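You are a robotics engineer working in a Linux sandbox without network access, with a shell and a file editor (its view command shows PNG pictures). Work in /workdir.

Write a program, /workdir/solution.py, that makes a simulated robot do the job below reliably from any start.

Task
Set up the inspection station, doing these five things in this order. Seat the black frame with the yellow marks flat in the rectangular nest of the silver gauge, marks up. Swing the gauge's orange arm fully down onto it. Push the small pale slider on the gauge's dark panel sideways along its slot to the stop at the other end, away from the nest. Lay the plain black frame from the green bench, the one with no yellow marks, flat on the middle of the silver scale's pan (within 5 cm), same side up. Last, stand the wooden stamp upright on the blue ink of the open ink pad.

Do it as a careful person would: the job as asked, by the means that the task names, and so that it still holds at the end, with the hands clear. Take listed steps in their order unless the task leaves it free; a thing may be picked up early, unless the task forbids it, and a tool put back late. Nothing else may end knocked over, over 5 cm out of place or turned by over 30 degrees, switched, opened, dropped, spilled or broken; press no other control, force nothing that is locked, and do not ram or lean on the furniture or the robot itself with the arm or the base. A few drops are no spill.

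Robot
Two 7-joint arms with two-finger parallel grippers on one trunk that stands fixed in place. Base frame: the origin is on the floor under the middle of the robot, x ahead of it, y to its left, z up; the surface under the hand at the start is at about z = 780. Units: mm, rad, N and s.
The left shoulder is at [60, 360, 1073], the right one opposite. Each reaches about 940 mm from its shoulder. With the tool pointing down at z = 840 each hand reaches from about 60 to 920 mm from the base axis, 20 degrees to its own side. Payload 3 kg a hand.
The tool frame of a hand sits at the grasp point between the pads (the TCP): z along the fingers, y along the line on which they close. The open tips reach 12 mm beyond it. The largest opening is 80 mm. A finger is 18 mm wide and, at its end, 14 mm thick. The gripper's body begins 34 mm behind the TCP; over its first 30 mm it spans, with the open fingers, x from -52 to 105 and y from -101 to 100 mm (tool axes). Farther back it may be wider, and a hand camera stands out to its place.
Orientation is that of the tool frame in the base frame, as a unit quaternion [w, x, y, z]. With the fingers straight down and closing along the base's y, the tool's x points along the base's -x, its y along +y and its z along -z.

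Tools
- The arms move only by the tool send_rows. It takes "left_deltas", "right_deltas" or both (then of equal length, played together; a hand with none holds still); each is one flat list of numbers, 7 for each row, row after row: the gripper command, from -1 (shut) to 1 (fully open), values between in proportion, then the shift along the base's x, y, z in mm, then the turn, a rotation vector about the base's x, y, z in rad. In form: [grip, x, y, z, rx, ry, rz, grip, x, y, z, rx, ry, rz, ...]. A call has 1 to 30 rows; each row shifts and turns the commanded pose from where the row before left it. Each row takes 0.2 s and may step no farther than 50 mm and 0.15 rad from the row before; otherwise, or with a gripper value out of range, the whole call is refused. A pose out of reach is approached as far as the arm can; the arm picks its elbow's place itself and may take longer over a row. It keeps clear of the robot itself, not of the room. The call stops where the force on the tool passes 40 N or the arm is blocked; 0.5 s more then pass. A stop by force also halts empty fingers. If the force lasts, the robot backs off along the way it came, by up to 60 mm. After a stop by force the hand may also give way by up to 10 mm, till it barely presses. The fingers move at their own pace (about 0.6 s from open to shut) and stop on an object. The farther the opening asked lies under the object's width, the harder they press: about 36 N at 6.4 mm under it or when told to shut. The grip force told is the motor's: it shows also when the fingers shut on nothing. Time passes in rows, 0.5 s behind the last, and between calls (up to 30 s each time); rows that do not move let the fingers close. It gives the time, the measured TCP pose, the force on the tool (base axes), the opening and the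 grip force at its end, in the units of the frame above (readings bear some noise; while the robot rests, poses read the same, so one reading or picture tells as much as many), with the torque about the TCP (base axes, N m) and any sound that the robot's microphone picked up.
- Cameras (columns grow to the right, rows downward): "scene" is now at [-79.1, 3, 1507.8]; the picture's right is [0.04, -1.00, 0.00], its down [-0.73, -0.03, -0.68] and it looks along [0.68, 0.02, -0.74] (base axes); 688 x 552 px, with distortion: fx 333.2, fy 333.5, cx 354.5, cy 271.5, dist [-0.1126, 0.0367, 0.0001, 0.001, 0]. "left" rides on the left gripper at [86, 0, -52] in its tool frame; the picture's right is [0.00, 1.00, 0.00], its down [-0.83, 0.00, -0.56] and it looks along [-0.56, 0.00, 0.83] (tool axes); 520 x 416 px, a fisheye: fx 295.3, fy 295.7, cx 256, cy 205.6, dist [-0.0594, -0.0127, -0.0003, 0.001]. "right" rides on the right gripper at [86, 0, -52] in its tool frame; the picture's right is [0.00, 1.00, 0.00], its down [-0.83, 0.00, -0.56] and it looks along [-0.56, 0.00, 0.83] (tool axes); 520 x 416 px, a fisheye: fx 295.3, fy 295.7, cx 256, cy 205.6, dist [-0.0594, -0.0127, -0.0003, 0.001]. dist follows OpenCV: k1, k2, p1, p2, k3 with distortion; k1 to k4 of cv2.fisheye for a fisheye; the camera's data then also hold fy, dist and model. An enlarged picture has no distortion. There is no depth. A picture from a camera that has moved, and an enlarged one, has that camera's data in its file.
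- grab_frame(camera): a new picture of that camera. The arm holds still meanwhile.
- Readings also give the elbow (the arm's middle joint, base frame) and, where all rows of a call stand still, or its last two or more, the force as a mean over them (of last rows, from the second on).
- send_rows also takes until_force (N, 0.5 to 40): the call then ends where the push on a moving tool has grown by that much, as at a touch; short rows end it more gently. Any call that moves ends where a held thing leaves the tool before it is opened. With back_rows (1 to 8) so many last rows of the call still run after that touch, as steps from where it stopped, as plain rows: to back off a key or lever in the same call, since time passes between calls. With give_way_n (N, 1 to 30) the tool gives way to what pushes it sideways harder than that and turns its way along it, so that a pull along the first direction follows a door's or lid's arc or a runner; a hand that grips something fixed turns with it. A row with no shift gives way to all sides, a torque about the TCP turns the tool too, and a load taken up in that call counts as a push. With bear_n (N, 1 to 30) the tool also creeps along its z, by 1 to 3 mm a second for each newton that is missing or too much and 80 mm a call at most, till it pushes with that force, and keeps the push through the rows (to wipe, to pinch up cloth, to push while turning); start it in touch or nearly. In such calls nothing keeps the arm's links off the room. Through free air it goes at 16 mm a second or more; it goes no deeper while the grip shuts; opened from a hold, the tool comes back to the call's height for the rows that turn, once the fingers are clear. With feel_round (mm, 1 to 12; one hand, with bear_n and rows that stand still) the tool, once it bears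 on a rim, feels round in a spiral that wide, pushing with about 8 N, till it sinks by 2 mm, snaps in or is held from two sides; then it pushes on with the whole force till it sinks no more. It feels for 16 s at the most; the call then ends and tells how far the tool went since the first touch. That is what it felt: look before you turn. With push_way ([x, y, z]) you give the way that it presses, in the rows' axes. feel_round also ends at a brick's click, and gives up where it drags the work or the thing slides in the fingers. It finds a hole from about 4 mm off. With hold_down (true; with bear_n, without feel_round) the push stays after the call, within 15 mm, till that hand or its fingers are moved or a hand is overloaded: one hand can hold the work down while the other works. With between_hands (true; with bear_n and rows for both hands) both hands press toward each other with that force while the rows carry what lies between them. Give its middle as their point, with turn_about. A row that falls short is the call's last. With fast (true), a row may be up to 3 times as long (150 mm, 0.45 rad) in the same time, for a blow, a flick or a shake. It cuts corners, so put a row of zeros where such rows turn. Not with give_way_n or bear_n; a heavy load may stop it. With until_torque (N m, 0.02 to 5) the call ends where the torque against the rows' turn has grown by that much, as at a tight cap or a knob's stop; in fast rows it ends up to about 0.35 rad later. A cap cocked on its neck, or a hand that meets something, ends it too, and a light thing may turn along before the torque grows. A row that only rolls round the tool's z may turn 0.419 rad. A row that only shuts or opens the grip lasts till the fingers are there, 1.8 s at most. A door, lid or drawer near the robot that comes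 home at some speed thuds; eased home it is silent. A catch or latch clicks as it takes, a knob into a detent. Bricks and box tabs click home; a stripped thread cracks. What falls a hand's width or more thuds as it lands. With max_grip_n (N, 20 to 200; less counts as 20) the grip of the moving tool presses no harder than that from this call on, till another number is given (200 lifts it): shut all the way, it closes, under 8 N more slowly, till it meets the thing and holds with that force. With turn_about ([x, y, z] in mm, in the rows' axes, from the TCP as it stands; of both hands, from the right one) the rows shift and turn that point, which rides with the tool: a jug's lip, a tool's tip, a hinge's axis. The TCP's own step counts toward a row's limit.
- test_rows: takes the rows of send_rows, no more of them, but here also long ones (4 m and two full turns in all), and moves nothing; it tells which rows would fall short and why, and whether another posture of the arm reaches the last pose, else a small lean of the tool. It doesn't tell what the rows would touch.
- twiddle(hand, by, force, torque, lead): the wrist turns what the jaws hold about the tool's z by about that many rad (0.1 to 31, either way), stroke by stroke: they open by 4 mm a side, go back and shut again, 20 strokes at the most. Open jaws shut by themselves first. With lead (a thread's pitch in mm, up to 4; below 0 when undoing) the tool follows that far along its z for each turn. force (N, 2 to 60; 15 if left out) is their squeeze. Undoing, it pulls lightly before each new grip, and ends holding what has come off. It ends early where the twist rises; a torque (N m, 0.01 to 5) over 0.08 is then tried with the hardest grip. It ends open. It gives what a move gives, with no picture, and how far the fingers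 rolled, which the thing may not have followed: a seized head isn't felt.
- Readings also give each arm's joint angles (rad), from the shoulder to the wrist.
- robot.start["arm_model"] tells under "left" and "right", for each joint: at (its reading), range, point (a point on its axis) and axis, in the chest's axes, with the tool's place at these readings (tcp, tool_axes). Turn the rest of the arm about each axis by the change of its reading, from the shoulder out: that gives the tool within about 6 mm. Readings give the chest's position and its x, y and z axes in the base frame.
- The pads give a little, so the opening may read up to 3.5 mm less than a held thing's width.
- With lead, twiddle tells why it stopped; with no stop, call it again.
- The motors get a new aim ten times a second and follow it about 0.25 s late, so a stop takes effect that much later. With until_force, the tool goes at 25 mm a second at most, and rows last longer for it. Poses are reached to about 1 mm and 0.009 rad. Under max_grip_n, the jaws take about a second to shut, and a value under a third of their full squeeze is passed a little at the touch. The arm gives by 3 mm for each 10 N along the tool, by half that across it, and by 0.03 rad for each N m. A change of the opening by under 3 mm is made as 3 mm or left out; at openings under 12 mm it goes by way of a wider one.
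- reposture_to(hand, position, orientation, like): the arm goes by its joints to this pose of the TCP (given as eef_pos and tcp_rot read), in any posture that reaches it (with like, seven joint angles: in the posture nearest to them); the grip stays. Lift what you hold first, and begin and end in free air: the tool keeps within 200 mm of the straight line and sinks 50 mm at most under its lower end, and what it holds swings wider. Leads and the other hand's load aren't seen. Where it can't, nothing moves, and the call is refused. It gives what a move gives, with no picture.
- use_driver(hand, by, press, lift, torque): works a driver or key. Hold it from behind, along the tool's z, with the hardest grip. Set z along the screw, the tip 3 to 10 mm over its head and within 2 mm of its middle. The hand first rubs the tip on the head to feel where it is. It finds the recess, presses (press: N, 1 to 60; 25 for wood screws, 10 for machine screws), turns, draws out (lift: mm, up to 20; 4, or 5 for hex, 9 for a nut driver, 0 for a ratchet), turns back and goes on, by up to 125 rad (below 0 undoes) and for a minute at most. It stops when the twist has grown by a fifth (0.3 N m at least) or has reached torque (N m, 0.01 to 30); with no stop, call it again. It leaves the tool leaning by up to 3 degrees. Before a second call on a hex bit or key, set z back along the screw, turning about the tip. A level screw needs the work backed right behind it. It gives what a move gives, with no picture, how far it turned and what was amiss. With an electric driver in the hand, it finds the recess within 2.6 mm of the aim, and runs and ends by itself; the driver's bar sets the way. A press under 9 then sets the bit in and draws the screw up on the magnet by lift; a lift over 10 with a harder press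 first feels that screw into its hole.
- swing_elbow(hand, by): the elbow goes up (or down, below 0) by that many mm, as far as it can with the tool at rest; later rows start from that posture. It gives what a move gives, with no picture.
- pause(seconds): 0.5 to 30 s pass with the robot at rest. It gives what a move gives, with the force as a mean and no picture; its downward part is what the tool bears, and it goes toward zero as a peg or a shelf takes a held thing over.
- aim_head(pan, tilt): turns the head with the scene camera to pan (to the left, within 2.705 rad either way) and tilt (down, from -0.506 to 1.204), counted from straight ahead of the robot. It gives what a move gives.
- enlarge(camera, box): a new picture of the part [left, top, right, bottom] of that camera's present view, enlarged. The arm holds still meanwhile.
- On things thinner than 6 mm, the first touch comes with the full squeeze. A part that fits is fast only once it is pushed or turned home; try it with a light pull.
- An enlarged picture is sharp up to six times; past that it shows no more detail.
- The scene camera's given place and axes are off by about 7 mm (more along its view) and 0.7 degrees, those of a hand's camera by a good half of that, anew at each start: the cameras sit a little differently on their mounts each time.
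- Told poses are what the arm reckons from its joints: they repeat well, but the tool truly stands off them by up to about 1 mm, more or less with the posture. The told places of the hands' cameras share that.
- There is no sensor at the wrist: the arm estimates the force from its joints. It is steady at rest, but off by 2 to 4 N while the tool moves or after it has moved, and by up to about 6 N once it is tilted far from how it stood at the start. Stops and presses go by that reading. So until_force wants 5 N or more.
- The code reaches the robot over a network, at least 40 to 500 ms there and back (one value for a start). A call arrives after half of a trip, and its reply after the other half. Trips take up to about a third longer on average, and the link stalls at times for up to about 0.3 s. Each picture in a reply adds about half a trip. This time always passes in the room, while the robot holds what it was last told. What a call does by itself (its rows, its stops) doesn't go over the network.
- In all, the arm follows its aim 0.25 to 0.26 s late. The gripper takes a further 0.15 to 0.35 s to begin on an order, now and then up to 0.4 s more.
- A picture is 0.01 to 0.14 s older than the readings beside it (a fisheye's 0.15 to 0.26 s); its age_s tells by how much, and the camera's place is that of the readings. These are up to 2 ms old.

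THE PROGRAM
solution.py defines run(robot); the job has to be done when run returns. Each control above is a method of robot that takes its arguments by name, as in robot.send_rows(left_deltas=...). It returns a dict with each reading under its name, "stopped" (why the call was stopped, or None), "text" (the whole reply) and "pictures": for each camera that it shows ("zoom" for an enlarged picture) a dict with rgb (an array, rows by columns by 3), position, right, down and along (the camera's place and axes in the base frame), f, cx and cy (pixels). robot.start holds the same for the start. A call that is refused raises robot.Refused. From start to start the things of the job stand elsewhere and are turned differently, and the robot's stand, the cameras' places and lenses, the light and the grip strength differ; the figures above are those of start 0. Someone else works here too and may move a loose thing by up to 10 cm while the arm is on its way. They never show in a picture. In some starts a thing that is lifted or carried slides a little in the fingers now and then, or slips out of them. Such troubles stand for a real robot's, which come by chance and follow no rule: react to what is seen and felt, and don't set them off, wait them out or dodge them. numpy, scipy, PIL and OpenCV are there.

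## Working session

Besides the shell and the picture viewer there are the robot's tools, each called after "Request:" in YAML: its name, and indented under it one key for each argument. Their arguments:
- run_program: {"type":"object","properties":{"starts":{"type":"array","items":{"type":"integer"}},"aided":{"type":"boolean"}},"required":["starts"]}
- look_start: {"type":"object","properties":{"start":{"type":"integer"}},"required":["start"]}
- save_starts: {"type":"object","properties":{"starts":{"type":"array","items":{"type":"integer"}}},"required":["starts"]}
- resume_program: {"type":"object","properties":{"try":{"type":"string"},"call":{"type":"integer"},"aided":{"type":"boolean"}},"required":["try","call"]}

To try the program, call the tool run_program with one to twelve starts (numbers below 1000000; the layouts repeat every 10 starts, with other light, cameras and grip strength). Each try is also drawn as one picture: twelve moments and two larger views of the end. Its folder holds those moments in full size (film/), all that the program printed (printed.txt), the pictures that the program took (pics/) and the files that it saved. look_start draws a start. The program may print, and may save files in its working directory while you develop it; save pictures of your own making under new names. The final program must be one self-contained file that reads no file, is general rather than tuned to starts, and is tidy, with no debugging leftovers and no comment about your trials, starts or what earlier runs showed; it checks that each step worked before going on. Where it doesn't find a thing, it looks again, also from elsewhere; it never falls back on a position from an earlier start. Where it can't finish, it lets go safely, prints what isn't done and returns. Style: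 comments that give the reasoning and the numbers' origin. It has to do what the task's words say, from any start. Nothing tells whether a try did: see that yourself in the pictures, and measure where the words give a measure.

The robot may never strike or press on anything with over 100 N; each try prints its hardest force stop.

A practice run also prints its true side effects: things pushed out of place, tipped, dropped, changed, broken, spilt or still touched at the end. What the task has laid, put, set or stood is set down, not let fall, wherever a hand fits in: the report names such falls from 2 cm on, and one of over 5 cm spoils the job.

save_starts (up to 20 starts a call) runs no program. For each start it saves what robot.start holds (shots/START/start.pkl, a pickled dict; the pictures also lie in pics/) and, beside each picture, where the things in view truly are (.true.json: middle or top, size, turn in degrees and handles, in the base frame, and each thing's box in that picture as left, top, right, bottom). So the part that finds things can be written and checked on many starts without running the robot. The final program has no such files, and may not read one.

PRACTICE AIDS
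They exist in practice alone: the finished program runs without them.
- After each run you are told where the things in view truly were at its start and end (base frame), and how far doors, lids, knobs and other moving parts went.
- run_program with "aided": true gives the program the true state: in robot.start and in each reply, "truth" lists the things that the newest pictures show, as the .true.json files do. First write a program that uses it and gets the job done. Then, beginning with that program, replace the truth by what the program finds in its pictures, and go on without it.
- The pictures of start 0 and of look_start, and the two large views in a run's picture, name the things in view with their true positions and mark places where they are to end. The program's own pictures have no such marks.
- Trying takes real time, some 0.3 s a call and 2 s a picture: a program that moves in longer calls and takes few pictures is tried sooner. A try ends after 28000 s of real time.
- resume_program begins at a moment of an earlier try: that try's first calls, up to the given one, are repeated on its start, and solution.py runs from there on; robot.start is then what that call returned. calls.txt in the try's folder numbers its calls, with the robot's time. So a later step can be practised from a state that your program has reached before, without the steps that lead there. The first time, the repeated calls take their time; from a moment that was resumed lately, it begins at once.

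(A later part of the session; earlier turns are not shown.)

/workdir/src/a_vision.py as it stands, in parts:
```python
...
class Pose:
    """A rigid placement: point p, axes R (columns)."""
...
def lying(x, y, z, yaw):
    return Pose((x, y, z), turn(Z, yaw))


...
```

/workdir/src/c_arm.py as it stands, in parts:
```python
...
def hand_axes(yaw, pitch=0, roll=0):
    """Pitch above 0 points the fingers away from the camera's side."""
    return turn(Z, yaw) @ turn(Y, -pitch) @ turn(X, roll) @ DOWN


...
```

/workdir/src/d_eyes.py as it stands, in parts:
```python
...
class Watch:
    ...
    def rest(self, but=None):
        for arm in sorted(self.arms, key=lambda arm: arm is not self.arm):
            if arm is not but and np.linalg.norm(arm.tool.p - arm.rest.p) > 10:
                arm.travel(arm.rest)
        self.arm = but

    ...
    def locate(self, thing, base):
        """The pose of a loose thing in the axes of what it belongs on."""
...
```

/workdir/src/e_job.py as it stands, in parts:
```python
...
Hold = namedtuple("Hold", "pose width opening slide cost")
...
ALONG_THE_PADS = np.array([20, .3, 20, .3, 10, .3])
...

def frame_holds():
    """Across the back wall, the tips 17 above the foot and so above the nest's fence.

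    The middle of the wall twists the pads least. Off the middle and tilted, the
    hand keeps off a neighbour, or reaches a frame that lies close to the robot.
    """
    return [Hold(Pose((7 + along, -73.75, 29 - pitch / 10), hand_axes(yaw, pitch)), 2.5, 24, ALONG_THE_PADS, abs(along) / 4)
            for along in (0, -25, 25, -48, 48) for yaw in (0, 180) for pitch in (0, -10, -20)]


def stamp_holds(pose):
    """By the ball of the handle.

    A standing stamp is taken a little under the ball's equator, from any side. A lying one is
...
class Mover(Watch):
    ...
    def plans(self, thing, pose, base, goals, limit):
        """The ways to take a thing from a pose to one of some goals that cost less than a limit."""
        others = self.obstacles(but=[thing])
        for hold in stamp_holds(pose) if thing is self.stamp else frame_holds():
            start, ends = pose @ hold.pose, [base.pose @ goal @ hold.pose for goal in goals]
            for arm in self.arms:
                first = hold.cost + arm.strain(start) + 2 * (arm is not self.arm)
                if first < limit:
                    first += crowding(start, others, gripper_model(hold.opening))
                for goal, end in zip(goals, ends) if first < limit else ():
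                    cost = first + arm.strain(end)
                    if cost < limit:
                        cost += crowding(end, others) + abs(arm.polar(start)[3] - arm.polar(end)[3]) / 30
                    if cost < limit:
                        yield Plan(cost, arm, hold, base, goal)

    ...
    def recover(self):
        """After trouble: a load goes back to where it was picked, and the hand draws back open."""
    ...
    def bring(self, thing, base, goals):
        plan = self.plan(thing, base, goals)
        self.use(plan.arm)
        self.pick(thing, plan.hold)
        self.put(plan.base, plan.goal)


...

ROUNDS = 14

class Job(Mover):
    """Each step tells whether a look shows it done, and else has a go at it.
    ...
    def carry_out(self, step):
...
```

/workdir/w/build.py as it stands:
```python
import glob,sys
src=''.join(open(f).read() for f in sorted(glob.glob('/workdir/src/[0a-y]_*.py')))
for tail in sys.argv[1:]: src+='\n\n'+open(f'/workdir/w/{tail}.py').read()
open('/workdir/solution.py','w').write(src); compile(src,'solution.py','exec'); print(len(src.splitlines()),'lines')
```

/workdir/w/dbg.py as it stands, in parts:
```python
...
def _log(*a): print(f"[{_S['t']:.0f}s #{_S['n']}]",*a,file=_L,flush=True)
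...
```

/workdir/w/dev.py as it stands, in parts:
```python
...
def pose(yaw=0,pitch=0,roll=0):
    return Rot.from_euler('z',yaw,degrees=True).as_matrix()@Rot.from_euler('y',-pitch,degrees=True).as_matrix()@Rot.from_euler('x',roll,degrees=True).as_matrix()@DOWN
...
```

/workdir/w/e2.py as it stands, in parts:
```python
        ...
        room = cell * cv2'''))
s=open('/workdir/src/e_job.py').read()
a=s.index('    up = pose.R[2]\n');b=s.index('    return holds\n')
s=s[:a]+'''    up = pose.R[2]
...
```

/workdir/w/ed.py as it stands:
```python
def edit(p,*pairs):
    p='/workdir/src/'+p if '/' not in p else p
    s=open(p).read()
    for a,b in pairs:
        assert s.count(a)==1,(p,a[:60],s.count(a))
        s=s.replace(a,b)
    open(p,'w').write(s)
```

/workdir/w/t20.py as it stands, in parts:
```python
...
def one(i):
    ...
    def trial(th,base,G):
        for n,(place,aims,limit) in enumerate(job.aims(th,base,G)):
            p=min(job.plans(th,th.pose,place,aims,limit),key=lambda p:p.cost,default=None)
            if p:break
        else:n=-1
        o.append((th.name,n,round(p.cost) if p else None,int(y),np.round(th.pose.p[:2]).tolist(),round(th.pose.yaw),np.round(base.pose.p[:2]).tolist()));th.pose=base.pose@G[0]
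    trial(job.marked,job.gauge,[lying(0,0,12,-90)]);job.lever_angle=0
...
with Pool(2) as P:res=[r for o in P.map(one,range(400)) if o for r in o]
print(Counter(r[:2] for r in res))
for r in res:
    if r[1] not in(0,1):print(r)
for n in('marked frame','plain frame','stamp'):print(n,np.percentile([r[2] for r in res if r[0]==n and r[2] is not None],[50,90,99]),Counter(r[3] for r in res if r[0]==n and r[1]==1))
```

```bash
cd /workdir && for d in runs/017*; do echo $d; grep -h "DEV\|inhand\|max_grip\|left the" $d/log.txt | sed "s/rows [a-z]* {'max_grip_n': 200} None//; s/^\[[^]]*\]//; s/ at (.*) ERR/ ERR/" | cut -c1-120; done
```

```text
runs/017_start30
 DEV try bar mid 1 ([565.0, 70.0, 798.0, 162.0, 0], '')
    [537.6, 7.8, 797.1] F [0.6, -0.6, -3.0] w 14.6 {}
   inhand 0.81 0.81 d (0.5 0.4 0.0 0.2 0.3) ERR(0.1 -0.6 -0.6 -0.1 0.1) w 14.6
   inhand 0.90 0.91 d (0.5 0.4 0.0 0.2 0.3) ERR(-0.4 -0.5 -0.5 -0.3 0.3) w 14.6
 DEV held bar mid 14.6 ([565.0, 70.0, 868.0, 162.0, 0], '')
 DEV try bar off 1 ([565.0, 70.0, 798.0, 162.0, 0], '')
    [502.1, 19.1, 797.1] F [-0.3, -0.5, -2.1] w 14.6 {}
   inhand 0.76 0.75 d (1.2 -0.3 -3.5 0.3 3.7) ERR(0.5 -1.0 -0.6 0.1 0.4) w 14.6
   inhand 0.88 0.88 d (1.2 -0.3 -3.5 0.3 3.7) ERR(0.7 -0.4 -0.2 -0.0 0.5) w 14.6
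 DEV held bar off 14.6 ([565.0, 70.0, 865.0, 162.0, 3], '')
 DEV try bar pitch 6 ([565.0, 70.0, 798.0, 162.0, 0], '')
    [538.3, 7.2, 799.3] F [0.3, 0.2, 0.3] w 14.6 {}
   inhand 0.78 0.78 d (-0.2 -0.4 0.1 -0.0 0.4) ERR(0.5 -0.2 -0.3 0.4 0.1) w 14.6
   inhand 0.87 0.87 d (-0.2 -0.4 0.1 -0.0 0.4) ERR(0.5 0.3 -0.4 -0.4 0.2) w 14.6
 DEV held bar pitch 14.6 ([565.0, 70.0, 868.0, 163.0, 0], '')
 DEV try rail- back 0 ([565.0, 70.0, 798.0, 162.0, 0], '')
    [641.8, 67.7, 805.5] F [-1.2, -1.5, 1.0] w 13.4 {}
   inhand 0.76 0.76 d (0.6 -0.4 -4.4 -0.3 0.1) ERR(-1.2 0.1 0.2 0.1 0.2) w 13.4
   inhand 0.84 0.84 d (0.6 -0.4 -4.4 -0.3 0.1) ERR(-2.1 0.2 2.0 0.0 -1.8) w 13.4
 DEV held rail- back 13.4 ([566.0, 70.0, 865.0, 162.0, 2], '')
 DEV try rail+ back 0 ([566.0, 69.0, 798.0, 162.0, 0], '')
    [487.8, 116.4, 800.9] F [0.1, -1.2, 0.5] w 0.0 {}
 DEV fail rail+ back the fingers did not close on the marked frame
 DEV try rail- front 0 ([509.0, 69.0, 798.0, 163.0, 0], '')
    [567.8, 14.2, 800.8] F [-0.8, 0.1, 0.3] w 13.8 {}
   inhand 0.72 0.71 d (-1.9 -2.3 -2.6 -1.1 1.5) ERR(0.6 2.8 -2.2 -1.0 0.6) w 13.6
   inhand 0.90 0.90 d (0.3 -0.5 -2.7 1.2 0.5) ERR(-0.4 2.3 -2.1 1.7 -0.5) w 13.6
 DEV held rail- front 13.6 ([507.0, 68.0, 867.0, 163.0, 1], '')
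 DEV try rail+ front 0 ([508.0, 70.0, 798.0, 162.0, 0], '')
    [412.5, 57.8, 801.9] F [-0.3, -0.3, -0.9] w 13.8 {}
   inhand 0.98 0.98 d (0.4 0.7 -0.9 -0.2 0.0) ERR(0.0 -0.6 0.5 0.3 -0.6) w 13.6
   inhand 0.98 0.98 d (0.4 0.7 -0.9 -0.2 0.0) ERR(0.3 -1.1 0.5 -0.4 -0.9) w 13.6
 DEV held rail+ front 13.6 ([508.0, 70.0, 867.0, 163.0, 1], '')
 DEV try beam off 1 ([509.0, 69.0, 798.0, 162.0, 0], '')
    [554.2, 46.4, 806.0] F [0.4, -1.1, -1.5] w 11.4 {}
   inhand 0.96 0.96 d (0.1 0.5 -4.7 -0.1 0.6) ERR(-0.4 -1.7 -0.7 0.2 0.2) w 11.4
   inhand 0.96 0.96 d (0.1 0.5 -4.7 -0.1 0.6) ERR(-0.4 -1.2 -0.2 -0.2 0.3) w 11.4
 DEV held beam off 11.4 ([510.0, 70.0, 868.0, 162.0, 0], '')
 DEV try beam mid 1 ([508.0, 70.0, 798.0, 163.0, 0], '')
    [499.4, 64.1, 805.4] F [1.2, -0.5, -0.6] w 11.4 {}
   inhand 0.98 0.98 d (-0.0 -0.0 -4.4 0.0 0.2) ERR(-0.2 -0.9 -0.3 -0.3 0.0) w 11.4
   inhand 0.98 0.98 d (-0.0 -0.0 -4.4 0.0 0.2) ERR(-0.4 -0.0 -0.3 -0.2 0.1) w 11.4
 DEV held beam mid 11.4 ([509.0, 70.0, 868.0, 163.0, 0], '')
runs/017_start36
 DEV try bar mid 0 ([436.0, 61.0, 798.0, 91.0, 0], '')
    [368.2, 67.8, 797.6] F [-1.8, 0.1, 0.9] w 14.6 {}
   inhand 0.81 0.80 d (-0.6 -0.0 -0.5 -0.2 0.4) ERR(0.3 0.7 0.8 0.3 0.0) w 14.6
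   inhand 0.89 0.89 d (-0.6 -0.0 -0.5 -0.2 0.4) ERR(-0.2 1.1 0.5 -0.0 0.3) w 14.6
 DEV held bar mid 14.6 ([436.0, 60.0, 867.0, 91.0, 0], '')
 DEV try bar off 0 ([436.0, 62.0, 798.0, 92.0, 0], '')
    [368.0, 105.9, 800.9] F [-0.6, -1.1, 1.0] w 14.6 {}
   inhand 0.69 0.70 d (-0.7 1.0 -3.4 -0.2 0.3) ERR(-1.1 0.6 0.3 -0.1 0.0) w 14.6
   inhand 0.89 0.89 d (-0.7 1.0 -3.4 -0.2 0.3) ERR(-0.8 1.3 -0.2 0.2 0.2) w 14.6
 DEV held bar off 14.6 ([437.0, 62.0, 868.0, 92.0, 0], '')
 DEV try bar pitch 5 ([437.0, 61.0, 798.0, 92.0, 0], '')
    [369.2, 66.5, 799.3] F [1.3, -0.5, 1.4] w 14.6 {}
   inhand 0.77 0.77 d (0.7 0.2 -0.5 -0.1 0.4) ERR(-0.2 1.4 -0.3 -0.1 0.2) w 14.6
   inhand 0.85 0.84 d (0.7 0.2 -0.5 -0.1 0.4) ERR(-0.3 0.6 -0.3 -0.3 0.3) w 14.6
 DEV held bar pitch 14.6 ([437.0, 61.0, 868.0, 92.0, 0], '')
 DEV try rail- back 1 ([438.0, 62.0, 798.0, 92.0, 0], '')
    [461.6, -11.6, 805.7] F [-0.7, 1.1, -0.6] w 13.7 {}
   inhand 0.69 0.70 d (-0.3 0.4 -4.5 -0.3 0.3) ERR(-1.3 -0.1 -0.3 -0.5 0.0) w 13.7
   inhand 0.81 0.78 d (-0.3 0.4 -4.5 -0.3 0.3) ERR(-0.7 -0.1 -0.2 -0.3 0.2) w 13.7
 DEV held rail- back 13.7 ([437.0, 62.0, 868.0, 92.0, 0], '')
 DEV try rail+ back 1 ([438.0, 62.0, 798.0, 92.0, 0], '')
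    [456.1, 150.5, 802.0] F [0.5, -0.3, 2.9] w 13.7 {}
   inhand 0.76 0.75 d (0.2 -1.0 -1.3 0.3 0.3) ERR(-0.0 0.2 -0.1 0.0 0.3) w 13.7
   inhand 0.87 0.87 d (1.2 -1.1 -3.7 0.4 2.9) ERR(0.2 0.2 -2.7 0.1 2.8) w 13.7
 DEV held rail+ back 13.7 ([438.0, 62.0, 867.0, 92.0, 0], '')
 DEV try rail- front 1 ([439.0, 59.0, 798.0, 92.0, 0], '')
    [405.0, -16.1, 801.2] F [-1.3, 0.4, 1.2] w 13.7 {}
   inhand 0.95 0.95 d (0.3 -0.9 -0.4 -0.2 0.3) ERR(1.3 1.3 0.4 -0.1 -0.5) w 13.7
   inhand 0.90 0.90 d (0.3 -0.9 -0.4 -0.2 0.3) ERR(0.8 1.6 -0.2 0.1 -0.5) w 13.7
 DEV held rail- front 13.7 ([438.0, 59.0, 867.0, 92.0, 1], '')
 DEV try rail+ front 1 ([439.0, 59.0, 798.0, 92.0, 0], '')
    [396.3, 145.6, 801.1] F [0.1, 0.2, 1.5] w 14.0 {}
   inhand 0.73 0.73 d (0.4 -2.7 -3.3 0.5 0.5) ERR(3.7 0.6 -3.5 0.2 -0.0) w 13.7
   inhand 0.94 0.94 d (0.4 -2.7 -3.3 0.5 0.5) ERR(2.9 -0.0 -2.7 0.9 -0.1) w 13.7
 DEV held rail+ front 13.7 ([438.0, 59.0, 867.0, 91.0, 1], '')
 DEV try beam off 0 ([439.0, 59.0, 798.0, 92.0, 0], '')
    [433.0, 11.1, 805.5] F [-2.3, -0.2, 1.7] w 11.5 {}
   inhand 0.92 0.92 d (-0.6 0.1 -4.3 -0.0 0.3) ERR(-0.7 1.8 -0.2 0.2 0.1) w 11.5
   inhand 0.96 0.96 d (-0.6 0.1 -4.3 -0.0 0.3) ERR(-0.4 2.3 0.7 0.1 0.2) w 11.5
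 DEV held beam off 11.5 ([439.0, 58.0, 867.0, 92.0, 0], '')
 DEV try beam mid 0 ([440.0, 59.0, 798.0, 92.0, 0], '')
    [432.4, 64.9, 805.0] F [-0.4, 0.5, 0.2] w 11.5 {}
   inhand 0.93 0.92 d (0.0 -0.2 -4.0 0.0 0.1) ERR(0.5 -1.0 -0.3 0.6 0.0) w 11.5
   inhand 0.91 0.91 d (0.3 -0.9 -1.3 0.1 1.4) ERR(0.1 -0.8 2.5 -0.0 1.4) w 11.5
 DEV held beam mid 11.5 ([441.0, 59.0, 868.0, 93.0, 0], '')
```

```bash
cd /workdir && python3 - <<'E'
import sys;sys.path.insert(0,'w')
from ed import edit
edit('e_job.py',
('''    """Across the back wall, the tips 17 above the foot and so above the nest's fence.

    The middle of the wall twists the pads least. Off the middle and tilted, the
    hand keeps off a neighbour, or reaches a frame that lies close to the robot.
    """
    return [Hold(Pose((7 + along, -73.75, 29 - pitch / 10), hand_axes(yaw, pitch)), 2.5, 24, ALONG_THE_PADS, abs(along) / 4)
            for along in (0, -25, 25, -48, 48) for yaw in (0, 180) for pitch in (0, -10, -20)]
''','''    """Across the back wall, the tips 17 above the foot and so above the nest's fence.

    The middle of the wall twists the pads least. Off the middle and tilted, the hand keeps off a
    neighbour, or reaches a frame that lies close to the robot. Where the wall is out of reach the
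    cross beam serves, though only 8 mm of it stand above the ribs of the frame's floor.
    """
    bars = (-73.75, 29, 2.5, 24, 0), (7.7, 26, 11.5, 30, 25)  # y, z, width, opening, cost
    return [Hold(Pose((7 + along, y, z - pitch / 10), hand_axes(yaw, pitch)), width, opening, ALONG_THE_PADS,
                 cost + abs(along) / 4)
            for y, z, width, opening, cost in bars
            for along, yaw, pitch in product((0, -25, 25, -48, 48), (0, 180), (0, -10, -20))]
'''),
("ROUNDS = 14","ROUNDS = 20"))
E
cd w && sed -i "s/o.append((th.name,n,/o.append((th.name,n,p and p.hold.width,/; s/r\[:2\] for/r[:3] for/; s/r\[2\] for r in res if r\[0\]==n and r\[2\]/r[3] for r in res if r[0]==n and r[3]/; s/Counter(r\[3\] for r in res if r\[0\]==n and r\[1\]==1)/''/" t20.py && time python3 t20.py
```

```text
Counter({('stamp', 0, 31): 400, ('marked frame', 0, 2.5): 388, ('plain frame', 0, 2.5): 374, ('plain frame', 0, 11.5): 19, ('marked frame', 1, 11.5): 6, ('plain frame', 2, 11.5): 5, ('marked frame', 1, 2.5): 5, ('plain frame', 1, 11.5): 2, ('marked frame', 2, 2.5): 1})
('marked frame', 2, 2.5, 71, 92, [413.0, 50.0], 170, [785.0, 92.0])
('plain frame', 2, 11.5, 86, -208, [292.0, -394.0], -86, [820.0, -570.0])
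('plain frame', 2, 11.5, 106, 92, [284.0, -308.0], -86, [820.0, -270.0])
('plain frame', 2, 11.5, 86, -8, [294.0, -352.0], -79, [820.0, -370.0])
('plain frame', 2, 11.5, 68, 92, [298.0, -294.0], -91, [820.0, -270.0])
('plain frame', 2, 11.5, 74, -108, [303.0, -422.0], -91, [820.0, -470.0])
marked frame [ 8.   26.   48.01] 
plain frame [15.   37.   68.06] 
stamp [14. 26. 30.] 
real	2m34.217s
user	4m49.882s
sys	0m5.405s
```

```bash
cd /workdir && python3 - <<'E'
import sys;sys.path.insert(0,'w')
from ed import edit
edit('e_job.py',
('''def frame_holds():''','''def frame_holds(for_nest):'''),
('''    neighbour, or reaches a frame that lies close to the robot. Where the wall is out of reach the
    cross beam serves, though only 8 mm of it stand above the ribs of the frame's floor.
    """
    bars = (-73.75, 29, 2.5, 24, 0), (7.7, 26, 11.5, 30, 25)  # y, z, width, opening, cost
''','''    neighbour, or reaches a frame that lies close to the robot. Where the wall is out of reach the
    cross beam serves, though the pads get only 8 mm of it, or the front bar, which is too low for the fence.
    """
    wall, beam, bar = (-73.75, 29, 2.5, 24, 0), (7.7, 26, 11.5, 30, 28), (67.7, 17, 14.6, 34, 25)
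'''),
("for y, z, width, opening, cost in bars\n","for y, z, width, opening, cost in ((wall, beam) if for_nest else (wall, beam, bar))\n"),
("else frame_holds():","else frame_holds(for_nest=base is self.gauge):"))
E
cat > w/awk.py <<'E'
# first lays the plain frame with its back wall toward the right shoulder (and the marked one likewise to an awkward yaw), then the whole job
_run0=_run
def _dev(robot):
    job=Job(robot);job.carry_out(job.look_round)
    for _ in range(4):
        try:
            job.locate(job.plain,job.scale);y=float(np.clip(job.plain.pose.p[1],-420,-290))
            job.bring(job.plain,job.bench,[lying(288,y,780,-88)]);break
        except Trouble as e:_log('DEV setup',e);job.recover()
    job.rest();_log('DEV setup done')
    global frame_holds
    fh=frame_holds
    frame_holds=lambda for_nest:[h for h in fh(for_nest) if not for_nest or h.width>5]
    _J.things  # keep
    Job.__init__=lambda s,r:(s.__dict__.update(job.__dict__),globals().__setitem__('_J',s))[0]
    _run0(robot)
_run=_dev
E
python3 w/build.py dbg awk
```

```text
1414 lines
```

Request:
run_program:
  starts: [45,44,47]
  aided: true

```text
start 45: the program ran to its end; ended at 537 s after 221 calls; force stops 0; side effects: none; picture: runs/018_start45/film.png
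truly, at the start (base frame, mm): yellow-marked master frame middle [567.0, 24.0, 798.0], turned 13.0 degrees; gauge nest top [785.0, 92.0, 792.0], turned -90.0 degrees; gauge arm middle [922.0, 85.0, 935.0], turned to 85.0 degrees (shut 0.0, open 108.0); gauge switch middle [760.0, -62.0, 833.0], slid to 0.0 (shut 0.0, open 18.0); plastic frame middle [301.0, -321.0, 798.0], turned 19.0 degrees; kitchen scale pan top [838.0, -270.0, 798.0], turned -90.0 degrees; rubber stamp middle [398.0, -124.0, 819.0], turned 87.0 degrees; ink pad top [350.0, 387.0, 794.0], turned 87.0 degrees; plastic offcut middle [587.0, 251.0, 787.0], turned -69.0 degrees; plastic offcut middle [569.0, 223.0, 787.0], turned -83.0 degrees; offcut tin middle [550.0, 235.0, 797.0], turned -87.0 degrees; plastic offcut middle [551.0, 251.0, 787.0], turned -85.0 degrees; plastic offcut middle [533.0, 223.0, 787.0], turned -85.0 degrees; plastic offcut middle [515.0, 251.0, 787.0], turned -102.0 degrees; sprue nippers middle [563.0, 351.0, 785.0], turned 6.0 degrees; kitchen scale tare button middle [707.0, -345.0, 799.0], slid to -0.0 (shut 0.0, open 2.0)
truly, at the end (base frame, mm): yellow-marked master frame middle [786.0, 94.0, 810.0], turned -90.0 degrees; gauge nest top [785.0, 92.0, 792.0], turned -90.0 degrees; gauge arm middle [837.0, 85.0, 851.0], turned to -0.2 degrees (shut 0.0, open 108.0); gauge switch middle [760.0, -80.0, 833.0], slid to 18.0 (shut 0.0, open 18.0); plastic frame middle [837.0, -271.0, 816.0], turned 90.0 degrees; kitchen scale pan top [838.0, -270.0, 798.0], turned -90.0 degrees; rubber stamp middle [349.0, 388.0, 833.0], turned 87.0 degrees; ink pad top [350.0, 387.0, 794.0], turned 87.0 degrees; count key middle [487.0, -509.0, 824.0], slid to -0.0 (shut 0.0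, open 5.0); zero key middle [487.0, -534.0, 824.0], slid to -0.0 (shut 0.0, open 5.0); hand brush middle [520.0, -810.0, 919.0], turned -87.0 degrees; black nipper handle middle [556.0, 393.0, 785.0], turned to 20.0 degrees (shut 0.0, open 20.0)
truly, parts that move: gauge arm turns from 0 (shut) to 108 (open) degrees: 85 at the start, -0.2 to 85.1 on the way, -0.2 at the end; gauge switch slides from 0 (shut) to 18 (open) mm: 0 at the start, 0 to 18 on the way, 18 at the end; kitchen scale tare button slides from 0 (shut) to 2 (open) mm: -0 at the start, -0 to -0 on the way, -0 at the end; small spray bottle trigger turns from 0 (shut) to 20 (open) degrees: -0 at the start, -0 to -0 on the way, -0 at the end; black nipper handle turns from 0 (shut) to 20 (open) degrees: 20 at the start, 20 to 20 on the way, 20 at the end; count key slides from 0 (shut) to 5 (open) mm: -0 at the start, -0 to -0 on the way, -0 at the end; zero key slides from 0 (shut) to 5 (open) mm: -0 at the start, -0 to -0 on the way, -0 at the end; top drawer slides from 0 (shut) to 380 (open) mm: 0 at the start, 0 to 0 on the way, 0 at the end
Trouble: the plain frame may have moved.
Trouble: the plain frame may have moved.
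The inspection station is set up.

start 44: the program ran to its end; ended at 456 s after 192 calls; force stops 0; side effects: none; picture: runs/018_start44/film.png
truly, at the start (base frame, mm): yellow-marked master frame middle [521.0, -144.0, 798.0], turned -167.0 degrees; gauge nest top [785.0, -108.0, 792.0], turned -90.0 degrees; gauge arm middle [922.0, -115.0, 935.0], turned to 85.0 degrees (shut 0.0, open 108.0); gauge switch middle [760.0, -262.0, 833.0], slid to 0.0 (shut 0.0, open 18.0); plastic frame middle [337.0, -371.0, 798.0], turned -150.0 degrees; kitchen scale pan top [838.0, -470.0, 798.0], turned -90.0 degrees; rubber stamp middle [285.0, 3.0, 819.0], turned 122.0 degrees; ink pad top [257.0, 236.0, 794.0], turned 171.0 degrees; plastic offcut middle [500.0, -369.0, 783.0], turned -87.0 degrees; offcut tin middle [550.0, 35.0, 797.0], turned -87.0 degrees; sprue nippers middle [563.0, 152.0, 785.0], turned 6.0 degrees; black nipper handle middle [556.0, 193.0, 785.0], turned to 20.0 degrees (shut 0.0, open 20.0)
truly, at the end (base frame, mm): yellow-marked master frame middle [786.0, -107.0, 810.0], turned -90.0 degrees; gauge nest top [785.0, -108.0, 792.0], turned -90.0 degrees; gauge arm middle [837.0, -115.0, 851.0], turned to -0.2 degrees (shut 0.0, open 108.0); gauge switch middle [760.0, -280.0, 833.0], slid to 18.0 (shut 0.0, open 18.0); plastic frame middle [838.0, -471.0, 816.0], turned 90.0 degrees; kitchen scale pan top [838.0, -470.0, 798.0], turned -90.0 degrees; rubber stamp middle [257.0, 236.0, 833.0], turned 171.0 degrees; ink pad top [257.0, 236.0, 794.0], turned 171.0 degrees; stretch film roll middle [580.0, 760.0, 905.0], turned -90.0 degrees; count key middle [487.0, -709.0, 824.0], slid to -0.0 (shut 0.0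, open 5.0); blue wiping cloth middle [565.0, -520.0, 783.0], its own corners [[501.0, -463.0, 781.0], [500.0, -469.0, 783.0], [503.0, -469.0, 784.0], [506.0, -464.0, 786.0]], 27% lying open; zero key middle [487.0, -734.0, 824.0], slid to -0.0 (shut 0.0, open 5.0)
truly, parts that move: gauge arm turns from 0 (shut) to 108 (open) degrees: 85 at the start, -0.2 to 85 on the way, -0.2 at the end; gauge switch slides from 0 (shut) to 18 (open) mm: 0 at the start, 0 to 18 on the way, 18 at the end; black nipper handle turns from 0 (shut) to 20 (open) degrees: 20 at the start, 20 to 20 on the way, 20 at the end; count key slides from 0 (shut) to 5 (open) mm: -0 at the start, -0 to -0 on the way, -0 at the end; zero key slides from 0 (shut) to 5 (open) mm: -0 at the start, -0 to -0 on the way, -0 at the end; kitchen scale tare button slides from 0 (shut) to 2 (open) mm: -0 at the start, -0 to -0 on the way, -0 at the end; small spray bottle trigger turns from 0 (shut) to 20 (open) degrees: -0 at the start, -0 to -0 on the way, -0 at the end; top drawer slides from 0 (shut) to 380 (open) mm: 0 at the start, 0 to 0 on the way, 0 at the end
Trouble: the plain frame may have moved.
The inspection station is set up.

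start 47: the program ran to its end; ended at 548 s after 268 calls; force stops 7, the hardest at 64 N; side effects: none; picture: runs/018_start47/film.png
truly, at the start (base frame, mm): yellow-marked master frame middle [415.0, -296.0, 798.0], turned -92.0 degrees; gauge nest top [785.0, -158.0, 792.0], turned -90.0 degrees; gauge arm middle [922.0, -165.0, 935.0], turned to 85.0 degrees (shut 0.0, open 108.0); gauge switch middle [760.0, -312.0, 833.0], slid to 0.0 (shut 0.0, open 18.0); plastic frame middle [395.0, -535.0, 798.0], turned -179.0 degrees; kitchen scale pan top [838.0, -520.0, 798.0], turned -90.0 degrees; rubber stamp middle [270.0, -202.0, 819.0], turned 49.0 degrees; ink pad top [387.0, -76.0, 794.0], turned -13.0 degrees; offcut tin middle [550.0, -15.0, 797.0], turned -87.0 degrees; ink pad middle [395.0, -41.0, 788.0], turned -13.0 degrees; plastic offcut middle [500.0, -419.0, 783.0], turned -87.0 degrees; sprue nippers middle [563.0, 102.0, 785.0], turned 6.0 degrees; black nipper handle middle [556.0, 143.0, 785.0], turned to 20.0 degrees (shut 0.0, open 20.0); blue wiping cloth middle [565.0, -570.0, 783.0], its own corners [[501.0, -513.0, 781.0], [500.0, -519.0, 783.0], [503.0, -519.0, 784.0], [506.0, -514.0, 786.0]], 27% lying open
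truly, at the end (base frame, mm): yellow-marked master frame middle [786.0, -158.0, 810.0], turned -90.0 degrees; gauge nest top [785.0, -158.0, 792.0], turned -90.0 degrees; gauge arm middle [837.0, -165.0, 851.0], turned to -0.2 degrees (shut 0.0, open 108.0); gauge switch middle [760.0, -330.0, 833.0], slid to 18.0 (shut 0.0, open 18.0); plastic frame middle [839.0, -522.0, 816.0], turned -90.0 degrees; kitchen scale pan top [838.0, -520.0, 798.0], turned -90.0 degrees; rubber stamp middle [387.0, -76.0, 833.0], turned -13.0 degrees; ink pad top [387.0, -76.0, 794.0], turned -13.0 degrees; stretch film roll middle [580.0, 710.0, 905.0], turned -90.0 degrees; blue wiping cloth middle [565.0, -570.0, 783.0], its own corners [[501.0, -513.0, 781.0], [500.0, -519.0, 783.0], [503.0, -519.0, 784.0], [506.0, -514.0, 786.0]], 27% lying open; plastic offcut middle [549.0, -395.0, 783.0], turned -23.0 degrees; emergency stop knob middle [748.0, 575.0, 860.0], slid to 0.0 (shut 0.0, open 7.0); plastic offcut middle [510.0, -359.0, 783.0], turned -63.0 degrees
truly, parts that move: gauge arm turns from 0 (shut) to 108 (open) degrees: 85 at the start, -0.2 to 85.1 on the way, -0.2 at the end; gauge switch slides from 0 (shut) to 18 (open) mm: 0 at the start, 0 to 18 on the way, 18 at the end; black nipper handle turns from 0 (shut) to 20 (open) degrees: 20 at the start, 20 to 20 on the way, 20 at the end; emergency stop knob slides from 0 (shut) to 7 (open) mm: 0 at the start, 0 to 0 on the way, 0 at the end; small spray bottle trigger turns from 0 (shut) to 20 (open) degrees: -0 at the start, -0 to -0 on the way, -0 at the end; kitchen scale tare button slides from 0 (shut) to 2 (open) mm: -0 at the start, -0 to -0 on the way, -0 at the end; count key slides from 0 (shut) to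 5 (open) mm: -0 at the start, -0 to -0 on the way, -0 at the end; zero key slides from 0 (shut) to 5 (open) mm: -0 at the start, -0 to -0 on the way, -0 at the end
The inspection station is set up.
```

```bash
cd /workdir && python3 w/sumlog.py 018 10; grep -h "plan " runs/018*/log.txt | cut -c1-170
```

```text
== 018_start44 The inspection station is set up.
   [68s #28]   inhand 0.40 0.18 d (0.7 -0.1 0.5 0.2 0.4) at (337.7 -371.9 804.6 -149.6 0.4) ERR(-0.2 0.2 0.6 0.4 0.4) w 14.4
   [76s #32]   inhand 0.55 0.52 d (0.7 -0.1 0.5 0.2 0.4) at (287.8 -371.6 802.7 -87.9 0.2) ERR(-0.2 0.3 -0.3 0.1 0.2) w 14.4
   [287s #115] pick TROUBLE the plain frame may have moved
   [330s #134]   inhand 0.58 0.57 d (-0.5 -0.3 -0.5 -0.1 0.1) at (287.9 -373.1 804.4 -88.0 0.2) ERR(-1.0 -1.1 0.4 0.0 0.2) w 14.4
     cal(0.6 0.4 0.1) | plain 50 R bench | setup done | marked 97 R gauge | dev2.5 | lever 84.7 85.0 | lever -0.8 -0.2 | slider -0.7 0.0 | slider 18.5 18.0 | plain 51 R scale | dev4.3 | plain 51 R scale | dev0.6 | cal(0.6 -0.1 0.2) | stamp 18 L pad | dev2.0 | [456s #192] END real 595
== 018_start45 The inspection station is set up.
   [63s #23] pick TROUBLE the plain frame may have moved
   [91s #39]   inhand 0.61 0.47 d (2.9 -0.1 3.3 0.2 0.3) at (303.0 -320.3 808.6 19.0 0.6) ERR(3.1 0.8 3.6 0.0 0.6) w 14.6
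   [103s #44]   inhand 0.69 0.37 d (2.8 0.0 4.2 0.1 0.3) at (288.3 -321.4 808.8 -87.6 0.2) ERR(0.3 -2.4 4.8 0.4 0.2) w 14.6
   [347s #138] pick TROUBLE the plain frame may have moved
   [386s #152] pick TROUBLE the plain frame may have moved
   [433s #172]   inhand 0.54 0.16 d (1.0 -0.3 0.1 0.0 0.3) at (313.2 -386.3 804.5 -88.7 0.2) ERR(-0.8 -0.3 0.5 0.3 0.2) w 14.6
     cal(-0.3 1.5 0.2) | plain 59 R bench | setup the plain frame may have moved | plain 59 R bench | setup done | cal(0.0 0.8 0.1) | dev2.1 | marked 101 L gauge | dev2.1 | lever 84.4 85.0 | lever 0.4 -0.2 | slider -0.6 0.0 | slider 18.2 18.0 | plain 50 R scale | dev2.0 | plain 37 R scale | dev2.4 | plain 37 R scale | dev0.8 | stamp 12 L pad | dev1.6 | [537s #221] END real 613
== 018_start47 The inspection station is set up.
   [68s #28]   inhand 0.60 0.60 d (-3.1 0.3 -5.8 0.2 1.5) at (398.3 -535.0 798.8 -179.0 1.3) ERR(3.7 -0.1 -6.3 0.0 1.3) w 14.6
   [79s #33]   inhand 0.59 0.59 d (-0.7 0.3 2.8 0.2 3.1) at (288.6 -422.3 810.2 -87.9 5.3) ERR(-0.3 1.1 -1.9 0.1 -1.7) w 14.6
   [83s #37]   inhand 0.18 0.37 d (-0.7 0.3 2.8 0.2 3.1) at (287.9 -420.0 800.3 -87.8 0.9) ERR(-0.1 4.3 -16.7 0.2 -15.1) w 14.6
   [86s #39]   rows right {'until_force': 8}  the force on the tool passed its limit at 45 N (the readings are from after the stop) [356.5, -469.9, 807.8] F [0.9, 0.1, -0.9]
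   [87s #41]   inhand 0.20 0.33 d (-0.7 0.3 2.8 0.2 3.1) at (288.4 -417.3 802.6 -88.2 0.3) ERR(-0.5 4.7 -16.4 0.8 -16.7) w 14.6
   [90s #43]   rows right {'until_force': 8}  the force on the tool passed its limit at 40 N (the readings are from after the stop) [356.2, -475.9, 807.0] F [-0.3, -0.6, -1.
   [91s #45]   inhand 0.20 0.41 d (-0.7 0.3 2.8 0.2 3.1) at (287.9 -423.8 802.0 -87.8 0.5) ERR(0.0 4.3 -17.0 0.2 -15.5) w 14.6
   [94s #47]   rows right {'until_force': 8}  the force on the tool passed its limit at 41 N (the readings are from after the stop) [359.8, -472.9, 807.0] F [-1.3, -1.3, -0.
   [95s #49]   inhand 0.27 0.41 d (-0.7 0.3 2.8 0.2 3.1) at (291.0 -420.5 801.8 -87.8 0.2) ERR(0.0 4.5 -17.2 0.2 -16.8) w 14.6
   [98s #51]   rows right {'until_force': 8}  the force on the tool passed its limit at 50 N (the readings are from after the stop) [353.5, -472.9, 806.8] F [0.5, -1.3, -1.1
    (+15) cal(0.5 -0.6 -0.1) | plain 47 R bench | setup the plain frame met something before it was down | plain 52 R bench | setup the right arm did not arrive (stopped in row 6 (right hand): the force on the tool passed its limit at 64 N (the readings are from after the stop); the commanded pose is now the measured one) | plain 9 R bench | setup done | marked 83 R gauge | dev0.6 | lever 85.3 85.0 | lever -0.4 -0.2 | slider 0.4 0.0 | slider 18.7 18.0 | dev12.6 | plain 3 R scale | dev0.6 | stamp 19 R pad | dev1.8 | [548s #26
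[51s #20] plan plain frame 50 right bench (7.0 67.7 18.0) from (313.9 -13.7 798.0 44.0 -10.0 0.0) to (296.6 -3.2 798.0 95.2 -10.0 0.0)
[126s #56] plan marked frame 97 right gauge (55.0 7.7 27.0) from (452.8 25.5 807.0 168.0 -10.0 0.0) to (759.6 15.0 819.0 -104.9 -10.0 -0.0)
[275s #112] plan plain frame 51 right scale (7.0 67.7 17.0) from (296.2 -3.5 797.0 95.4 -0.0 0.0) to (719.3 -8.3 815.0 -81.6 -0.0 0.0)
[311s #126] plan plain frame 51 right scale (7.0 67.7 17.0) from (296.6 -3.5 797.0 95.5 -0.0 0.0) to (718.4 -8.3 815.0 -81.6 -0.0 0.0)
[405s #166] plan stamp 18 left pad (0.0 0.0 60.0) from (422.4 -57.8 840.0 0.3 -30.0 -0.0) to (232.9 -32.3 854.0 23.6 -30.0 0.0)
[54s #20] plan plain frame 59 right bench (32.0 67.7 19.0) from (274.2 24.5 799.0 -5.6 -20.0 -0.0) to (296.9 1.9 799.0 -89.9 -20.0 0.0)
[76s #31] plan plain frame 59 right bench (32.0 67.7 19.0) from (274.3 24.5 799.0 -5.6 -20.0 -0.0) to (296.9 1.9 799.0 -89.9 -20.0 0.0)
[184s #79] plan marked frame 101 left gauge (-41.0 7.7 27.0) from (575.2 -36.0 807.0 -130.5 -10.0 0.0) to (767.3 -17.1 819.0 107.4 -10.0 0.0)
[336s #135] plan plain frame 50 right scale (7.0 67.7 17.0) from (297.7 7.3 797.0 -95.5 -0.0 0.0) to (716.3 7.8 815.0 82.2 -0.0 0.0)
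[369s #148] plan plain frame 37 right scale (7.0 67.7 17.0) from (322.9 -5.6 797.0 -83.2 -0.0 0.0) to (716.8 7.8 815.0 82.3 -0.0 0.0)
[410s #163] plan plain frame 37 right scale (7.0 67.7 17.0) from (322.9 -5.6 797.0 -83.3 -0.0 0.0) to (716.4 7.8 815.0 82.3 -0.0 0.0)
[484s #196] plan stamp 12 left pad (0.0 0.0 60.0) from (590.0 -55.0 840.0 54.1 -15.0 0.0) to (290.9 5.4 854.0 -8.3 -15.0 0.0)
[52s #20] plan plain frame 47 right bench (55.0 67.7 17.0) from (370.7 -40.9 797.0 41.7 -0.0 0.0) to (318.0 -20.7 797.0 112.7 -0.0 0.0)
[120s #62] plan plain frame 52 right bench (7.0 67.7 17.0) from (411.4 -35.9 797.0 36.7 -0.0 0.0) to (302.7 -12.3 797.0 104.3 -0.0 0.0)
[201s #110] plan plain frame 9 right bench (-18.0 -73.8 29.0) from (373.1 -15.5 809.0 16.0 -0.0 0.0) to (588.9 54.7 809.0 80.3 -0.0 0.0)
[293s #155] plan marked frame 83 right gauge (55.0 7.7 27.0) from (360.9 1.3 807.0 -93.2 -10.0 0.0) to (747.7 11.3 819.0 -101.4 -10.0 0.0)
[432s #211] plan plain frame 3 right scale (7.0 -73.8 29.0) from (584.2 52.4 814.7 82.1 -4.1 0.3) to (723.2 -13.4 827.0 103.1 -0.0 0.0)
[498s #243] plan stamp 19 right pad (0.0 0.0 60.0) from (262.4 36.9 840.0 11.8 -15.0 0.0) to (432.3 40.9 854.0 -53.9 -15.0 0.0)
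```

```bash
cd /workdir && sed -n '/plan plain/,/setup done/p' runs/018_start47/log.txt | sed 's/; the commanded pose[^[]*/ /; s/(the readings are from after the stop)//; s/stopped in row//; s/ the force on the tool//' | grep -v "measure scale" | cut -c1-175 | head -70
```

```text
[52s #20] plan plain frame 47 right bench (55.0 67.7 17.0) from (370.7 -40.9 797.0 41.7 -0.0 0.0) to (318.0 -20.7 797.0 112.7 -0.0 0.0)
[65s #25]   rows right {'until_force': 8} None [341.4, -602.5, 796.9] F [0.7, -1.3, 0.3] w 34.2 {}
[67s #26]   rows right {'max_grip_n': 200} None [341.3, -602.5, 796.9] F [1.6, -2.2, 0.8] w 14.6 {}
[67s #26] pick -> None
[68s #28]   inhand 0.60 0.60 d (-3.1 0.3 -5.8 0.2 1.5) at (398.3 -535.0 798.8 -179.0 1.3) ERR(3.7 -0.1 -6.3 0.0 1.3) w 14.6
[68s #28]   carry z 865
[76s #31]   inhand 0.72 0.72 d (-0.8 0.3 -0.1 0.2 0.3) at (288.2 -421.9 848.9 -87.9 1.3) ERR(0.3 0.7 -1.1 0.1 -0.7) w 14.6
[79s #33]   inhand 0.59 0.59 d (-0.7 0.3 2.8 0.2 3.1) at (288.6 -422.3 810.2 -87.9 5.3) ERR(-0.3 1.1 -1.9 0.1 -1.7) w 14.6
[82s #35]   rows right {'until_force': 8}  3 (right hand): changed by as much as was asked [355.8, -472.7, 807.9] F [-0.3, -1.8, -0.1] w 14.6 {}
[83s #37]   inhand 0.18 0.37 d (-0.7 0.3 2.8 0.2 3.1) at (287.9 -420.0 800.3 -87.8 0.9) ERR(-0.1 4.3 -16.7 0.2 -15.1) w 14.6
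[86s #39]   rows right {'until_force': 8}  3 (right hand): passed its limit at 45 N  [356.5, -469.9, 807.8] F [0.9, 0.1, -0.9] w 14.6 {}
[87s #41]   inhand 0.20 0.33 d (-0.7 0.3 2.8 0.2 3.1) at (288.4 -417.3 802.6 -88.2 0.3) ERR(-0.5 4.7 -16.4 0.8 -16.7) w 14.6
[90s #43]   rows right {'until_force': 8}  3 (right hand): passed its limit at 40 N  [356.2, -475.9, 807.0] F [-0.3, -0.6, -1.1] w 14.6 {}
[91s #45]   inhand 0.20 0.41 d (-0.7 0.3 2.8 0.2 3.1) at (287.9 -423.8 802.0 -87.8 0.5) ERR(0.0 4.3 -17.0 0.2 -15.5) w 14.6
[94s #47]   rows right {'until_force': 8}  3 (right hand): passed its limit at 41 N  [359.8, -472.9, 807.0] F [-1.3, -1.3, -0.7] w 14.6 {}
[95s #49]   inhand 0.27 0.41 d (-0.7 0.3 2.8 0.2 3.1) at (291.0 -420.5 801.8 -87.8 0.2) ERR(0.0 4.5 -17.2 0.2 -16.8) w 14.6
[98s #51]   rows right {'until_force': 8}  3 (right hand): passed its limit at 50 N  [353.5, -472.9, 806.8] F [0.5, -1.3, -1.1] w 14.6 {}
[98s #51] put TROUBLE the plain frame met something before it was down
[98s #51] DEV setup the plain frame met something before it was down
[98s #51]   carry z 860
[108s #54]   rows right {'until_force': 8}  3 (right hand): changed by as much as was asked [340.6, -602.6, 808.1] F [-0.2, -1.4, -0.4] w 14.6 {}
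[111s #56] recover -> None
[120s #61]   measure plain frame 0.88 (399.3 -533.7 780.0 -179.2 0.0) ERR(-1.7 0.3 0.0 -0.2 0.0)
[120s #61]   measure plain frame 0.89 (399.3 -533.7 780.0 -179.2 0.0) ERR(-1.7 0.3 0.0 -0.2 0.0)
[120s #61]   measure marked frame 0.93 (415.0 -296.3 780.0 -91.8 0.0) ERR(0.0 -0.3 0.0 0.2 0.0)
[120s #61]   measure marked frame 0.93 (415.0 -296.3 780.0 -91.8 0.0) ERR(0.0 -0.3 0.0 0.2 0.0)
[120s #62] plan plain frame 52 right bench (7.0 67.7 17.0) from (411.4 -35.9 797.0 36.7 -0.0 0.0) to (302.7 -12.3 797.0 104.3 -0.0 0.0)
[134s #67]   rows right {'until_force': 8} None [393.6, -601.2, 796.8] F [-0.3, -1.5, 0.9] w 33.7 {}
[136s #68]   rows right {'max_grip_n': 200} None [393.3, -601.2, 796.8] F [0.9, -0.7, 1.3] w 14.6 {}
[136s #68] pick -> None
[138s #70]   inhand 0.64 0.64 d (0.1 0.0 0.2 0.4 0.3) at (400.9 -533.3 804.8 -179.3 0.1) ERR(-0.2 -0.3 -0.2 -0.3 0.1) w 14.6
[138s #70]   carry z 857
[145s #73]   inhand 0.71 0.71 d (0.1 0.0 0.2 0.4 0.3) at (287.8 -419.6 839.8 -88.1 0.2) ERR(-0.2 -0.7 -0.2 -0.1 0.2) w 14.6
[147s #74]   rows right {} None [356.0, -425.7, 823.8] F [-1.5, -4.5, 12.0] w 14.6 {}
[147s #75]   inhand 0.53 0.59 d (-1.4 0.0 0.3 0.4 9.3) at (288.2 -418.9 806.8 -88.1 9.9) ERR(-0.8 0.0 -2.5 -0.1 -4.1) w 14.6
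[150s #76]   rows right {} None [356.3, -424.5, 821.1] F [-2.9, -9.1, 30.1] w 14.6 {}
[150s #77]   rows right {'until_force': 8}  1 (right hand): changed by as much as was asked [356.1, -424.5, 821.1] F [-2.2, 1.1, 6.7] w 14.6 {}
[152s #79]   inhand 0.40 0.42 d (-1.4 0.0 0.3 0.4 9.3) at (288.4 -421.1 803.4 -87.9 0.3) ERR(-0.5 1.0 -3.6 0.1 -16.7) w 14.6
[153s #80]   rows right {} None [356.5, -422.7, 821.2] F [-1.9, -11.9, 19.2] w 14.6 {}
[154s #81]   rows right {'until_force': 8}  1 (right hand): changed by as much as was asked [356.4, -422.4, 821.3] F [-3.0, -2.1, 4.7] w 14.6 {}
[155s #83]   inhand 0.58 0.61 d (-5.3 -0.0 2.4 0.3 19.2) at (288.6 -413.1 805.2 -88.4 10.4) ERR(-0.3 2.6 -3.1 0.6 -7.6) w 14.6
[158s #84]   rows right {} None [357.3, -426.2, 823.0] F [-2.6, -0.9, 21.6] w 14.6 {}
[158s #85]   rows right {'until_force': 8}  2 (right hand): changed by as much as was asked [357.4, -426.5, 822.6] F [-2.3, -2.4, -1.0] w 14.6 {}
[160s #87]   inhand 0.60 0.44 d (-9.2 -0.0 3.3 0.3 25.0) at (289.3 -418.1 803.8 -87.3 7.6) ERR(-0.6 4.5 -2.4 -0.3 -7.4) w 14.6
[162s #88]   rows right {} None [359.0, -426.6, 825.7] F [-11.5, -6.2, 34.2] w 14.6 {}
[162s #89]   rows right {'until_force': 8}  1 (right hand): passed its limit at 44 N  [359.5, -426.3, 825.4] F [-1.7, -0.6, -0.8] w 14.6 {}
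[164s #90]   rows right {} None [359.6, -426.3, 824.9] F [-4.2, -2.9, 13.9] w 14.6 {}
[164s #91]   inhand 0.70 0.74 d (-6.9 -0.0 4.3 0.3 31.3) at (291.7 -420.9 807.6 -87.4 8.9) ERR(-0.3 0.3 -1.6 -0.4 -2.1) w 14.6
[165s #92]   rows right {}  6 (right hand): passed its limit at 64 N  [359.2, -424.8, 828.3] F [-0.8, -0.5, -1.0] w 14.6 {}
[165s #92] put TROUBLE the right arm did not arrive ( 6 (right hand): passed its limit at 64 N  
[165s #92] DEV setup the right arm did not arrive ( 6 (right hand): passed its limit at 64 N  
[165s #92]   carry z 902
[178s #95]   rows right {'until_force': 8}  5 (right hand): passed its limit at 40 N  [394.5, -602.1, 795.7] F [-0.9, -1.0, -0.5] w 14.6 {}
[181s #97] recover -> None
[190s #102]   measure plain frame 0.89 (402.2 -534.1 780.0 -179.6 0.0) ERR(-0.8 -0.1 0.0 -0.6 0.0)
[190s #102]   measure plain frame 0.89 (402.2 -534.1 780.0 -179.6 0.0) ERR(-0.8 -0.1 0.0 -0.6 0.0)
[190s #102]   measure marked frame 0.94 (415.8 -296.1 780.0 -91.9 0.0) ERR(0.8 -0.1 0.0 0.1 0.0)
[190s #102]   measure marked frame 0.94 (415.8 -296.1 780.0 -91.9 0.0) ERR(0.8 -0.1 0.0 0.1 0.0)
[201s #109] spots (465.0 160.0) (345.0 175.0) (430.0 275.0) (550.0 255.0)
[201s #110] plan plain frame 9 right bench (-18.0 -73.8 29.0) from (373.1 -15.5 809.0 16.0 -0.0 0.0) to (588.9 54.7 809.0 80.3 -0.0 0.0)
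[220s #115]   rows right {'until_force': 8} None [419.2, -460.7, 808.7] F [0.8, -1.5, 2.4] w 23.6 {}
[221s #116]   rows right {'max_grip_n': 200} None [419.2, -460.6, 808.7] F [-0.1, -2.0, 5.1] w 2.6 {}
[221s #116] pick -> None
[223s #118]   inhand 0.98 0.98 d (1.9 -0.1 0.2 0.5 0.4) at (399.3 -533.9 804.5 -179.6 0.4) ERR(-2.5 0.0 0.5 0.4 0.4) w 2.6
[223s #118]   carry z 870
[233s #121]   inhand 1.00 1.00 d (1.9 -0.1 0.2 0.5 0.4) at (464.9 159.9 841.3 -44.9 0.2) ERR(2.0 -2.2 0.3 0.1 -0.8) w 2.6
[235s #123]   inhand 1.00 1.00 d (1.9 -0.1 0.2 0.5 0.4) at (464.5 159.8 801.7 -44.9 0.2) ERR(1.6 -2.3 0.7 0.1 -0.8) w 2.6
[238s #125]   rows right {'until_force': 8}  4 (right hand): changed by as much as was asked [398.7, 123.1, 815.5] F [0.8, -1.4, 0.9] w 2.6 {}
[239s #127]   inhand 0.96 0.96 d (3.3 -0.1 1.6 0.5 3.6) at (466.0 159.4 803.7 -44.8 3.0) ERR(2.3 -1.9 0.7 0.2 0.0) w 2.6
[242s #129]   rows right {'until_force': 8}  3 (right hand): changed by as much as was asked [398.7, 125.5, 817.1] F [0.3, -0.5, 0.2] w 2.6 {}
```

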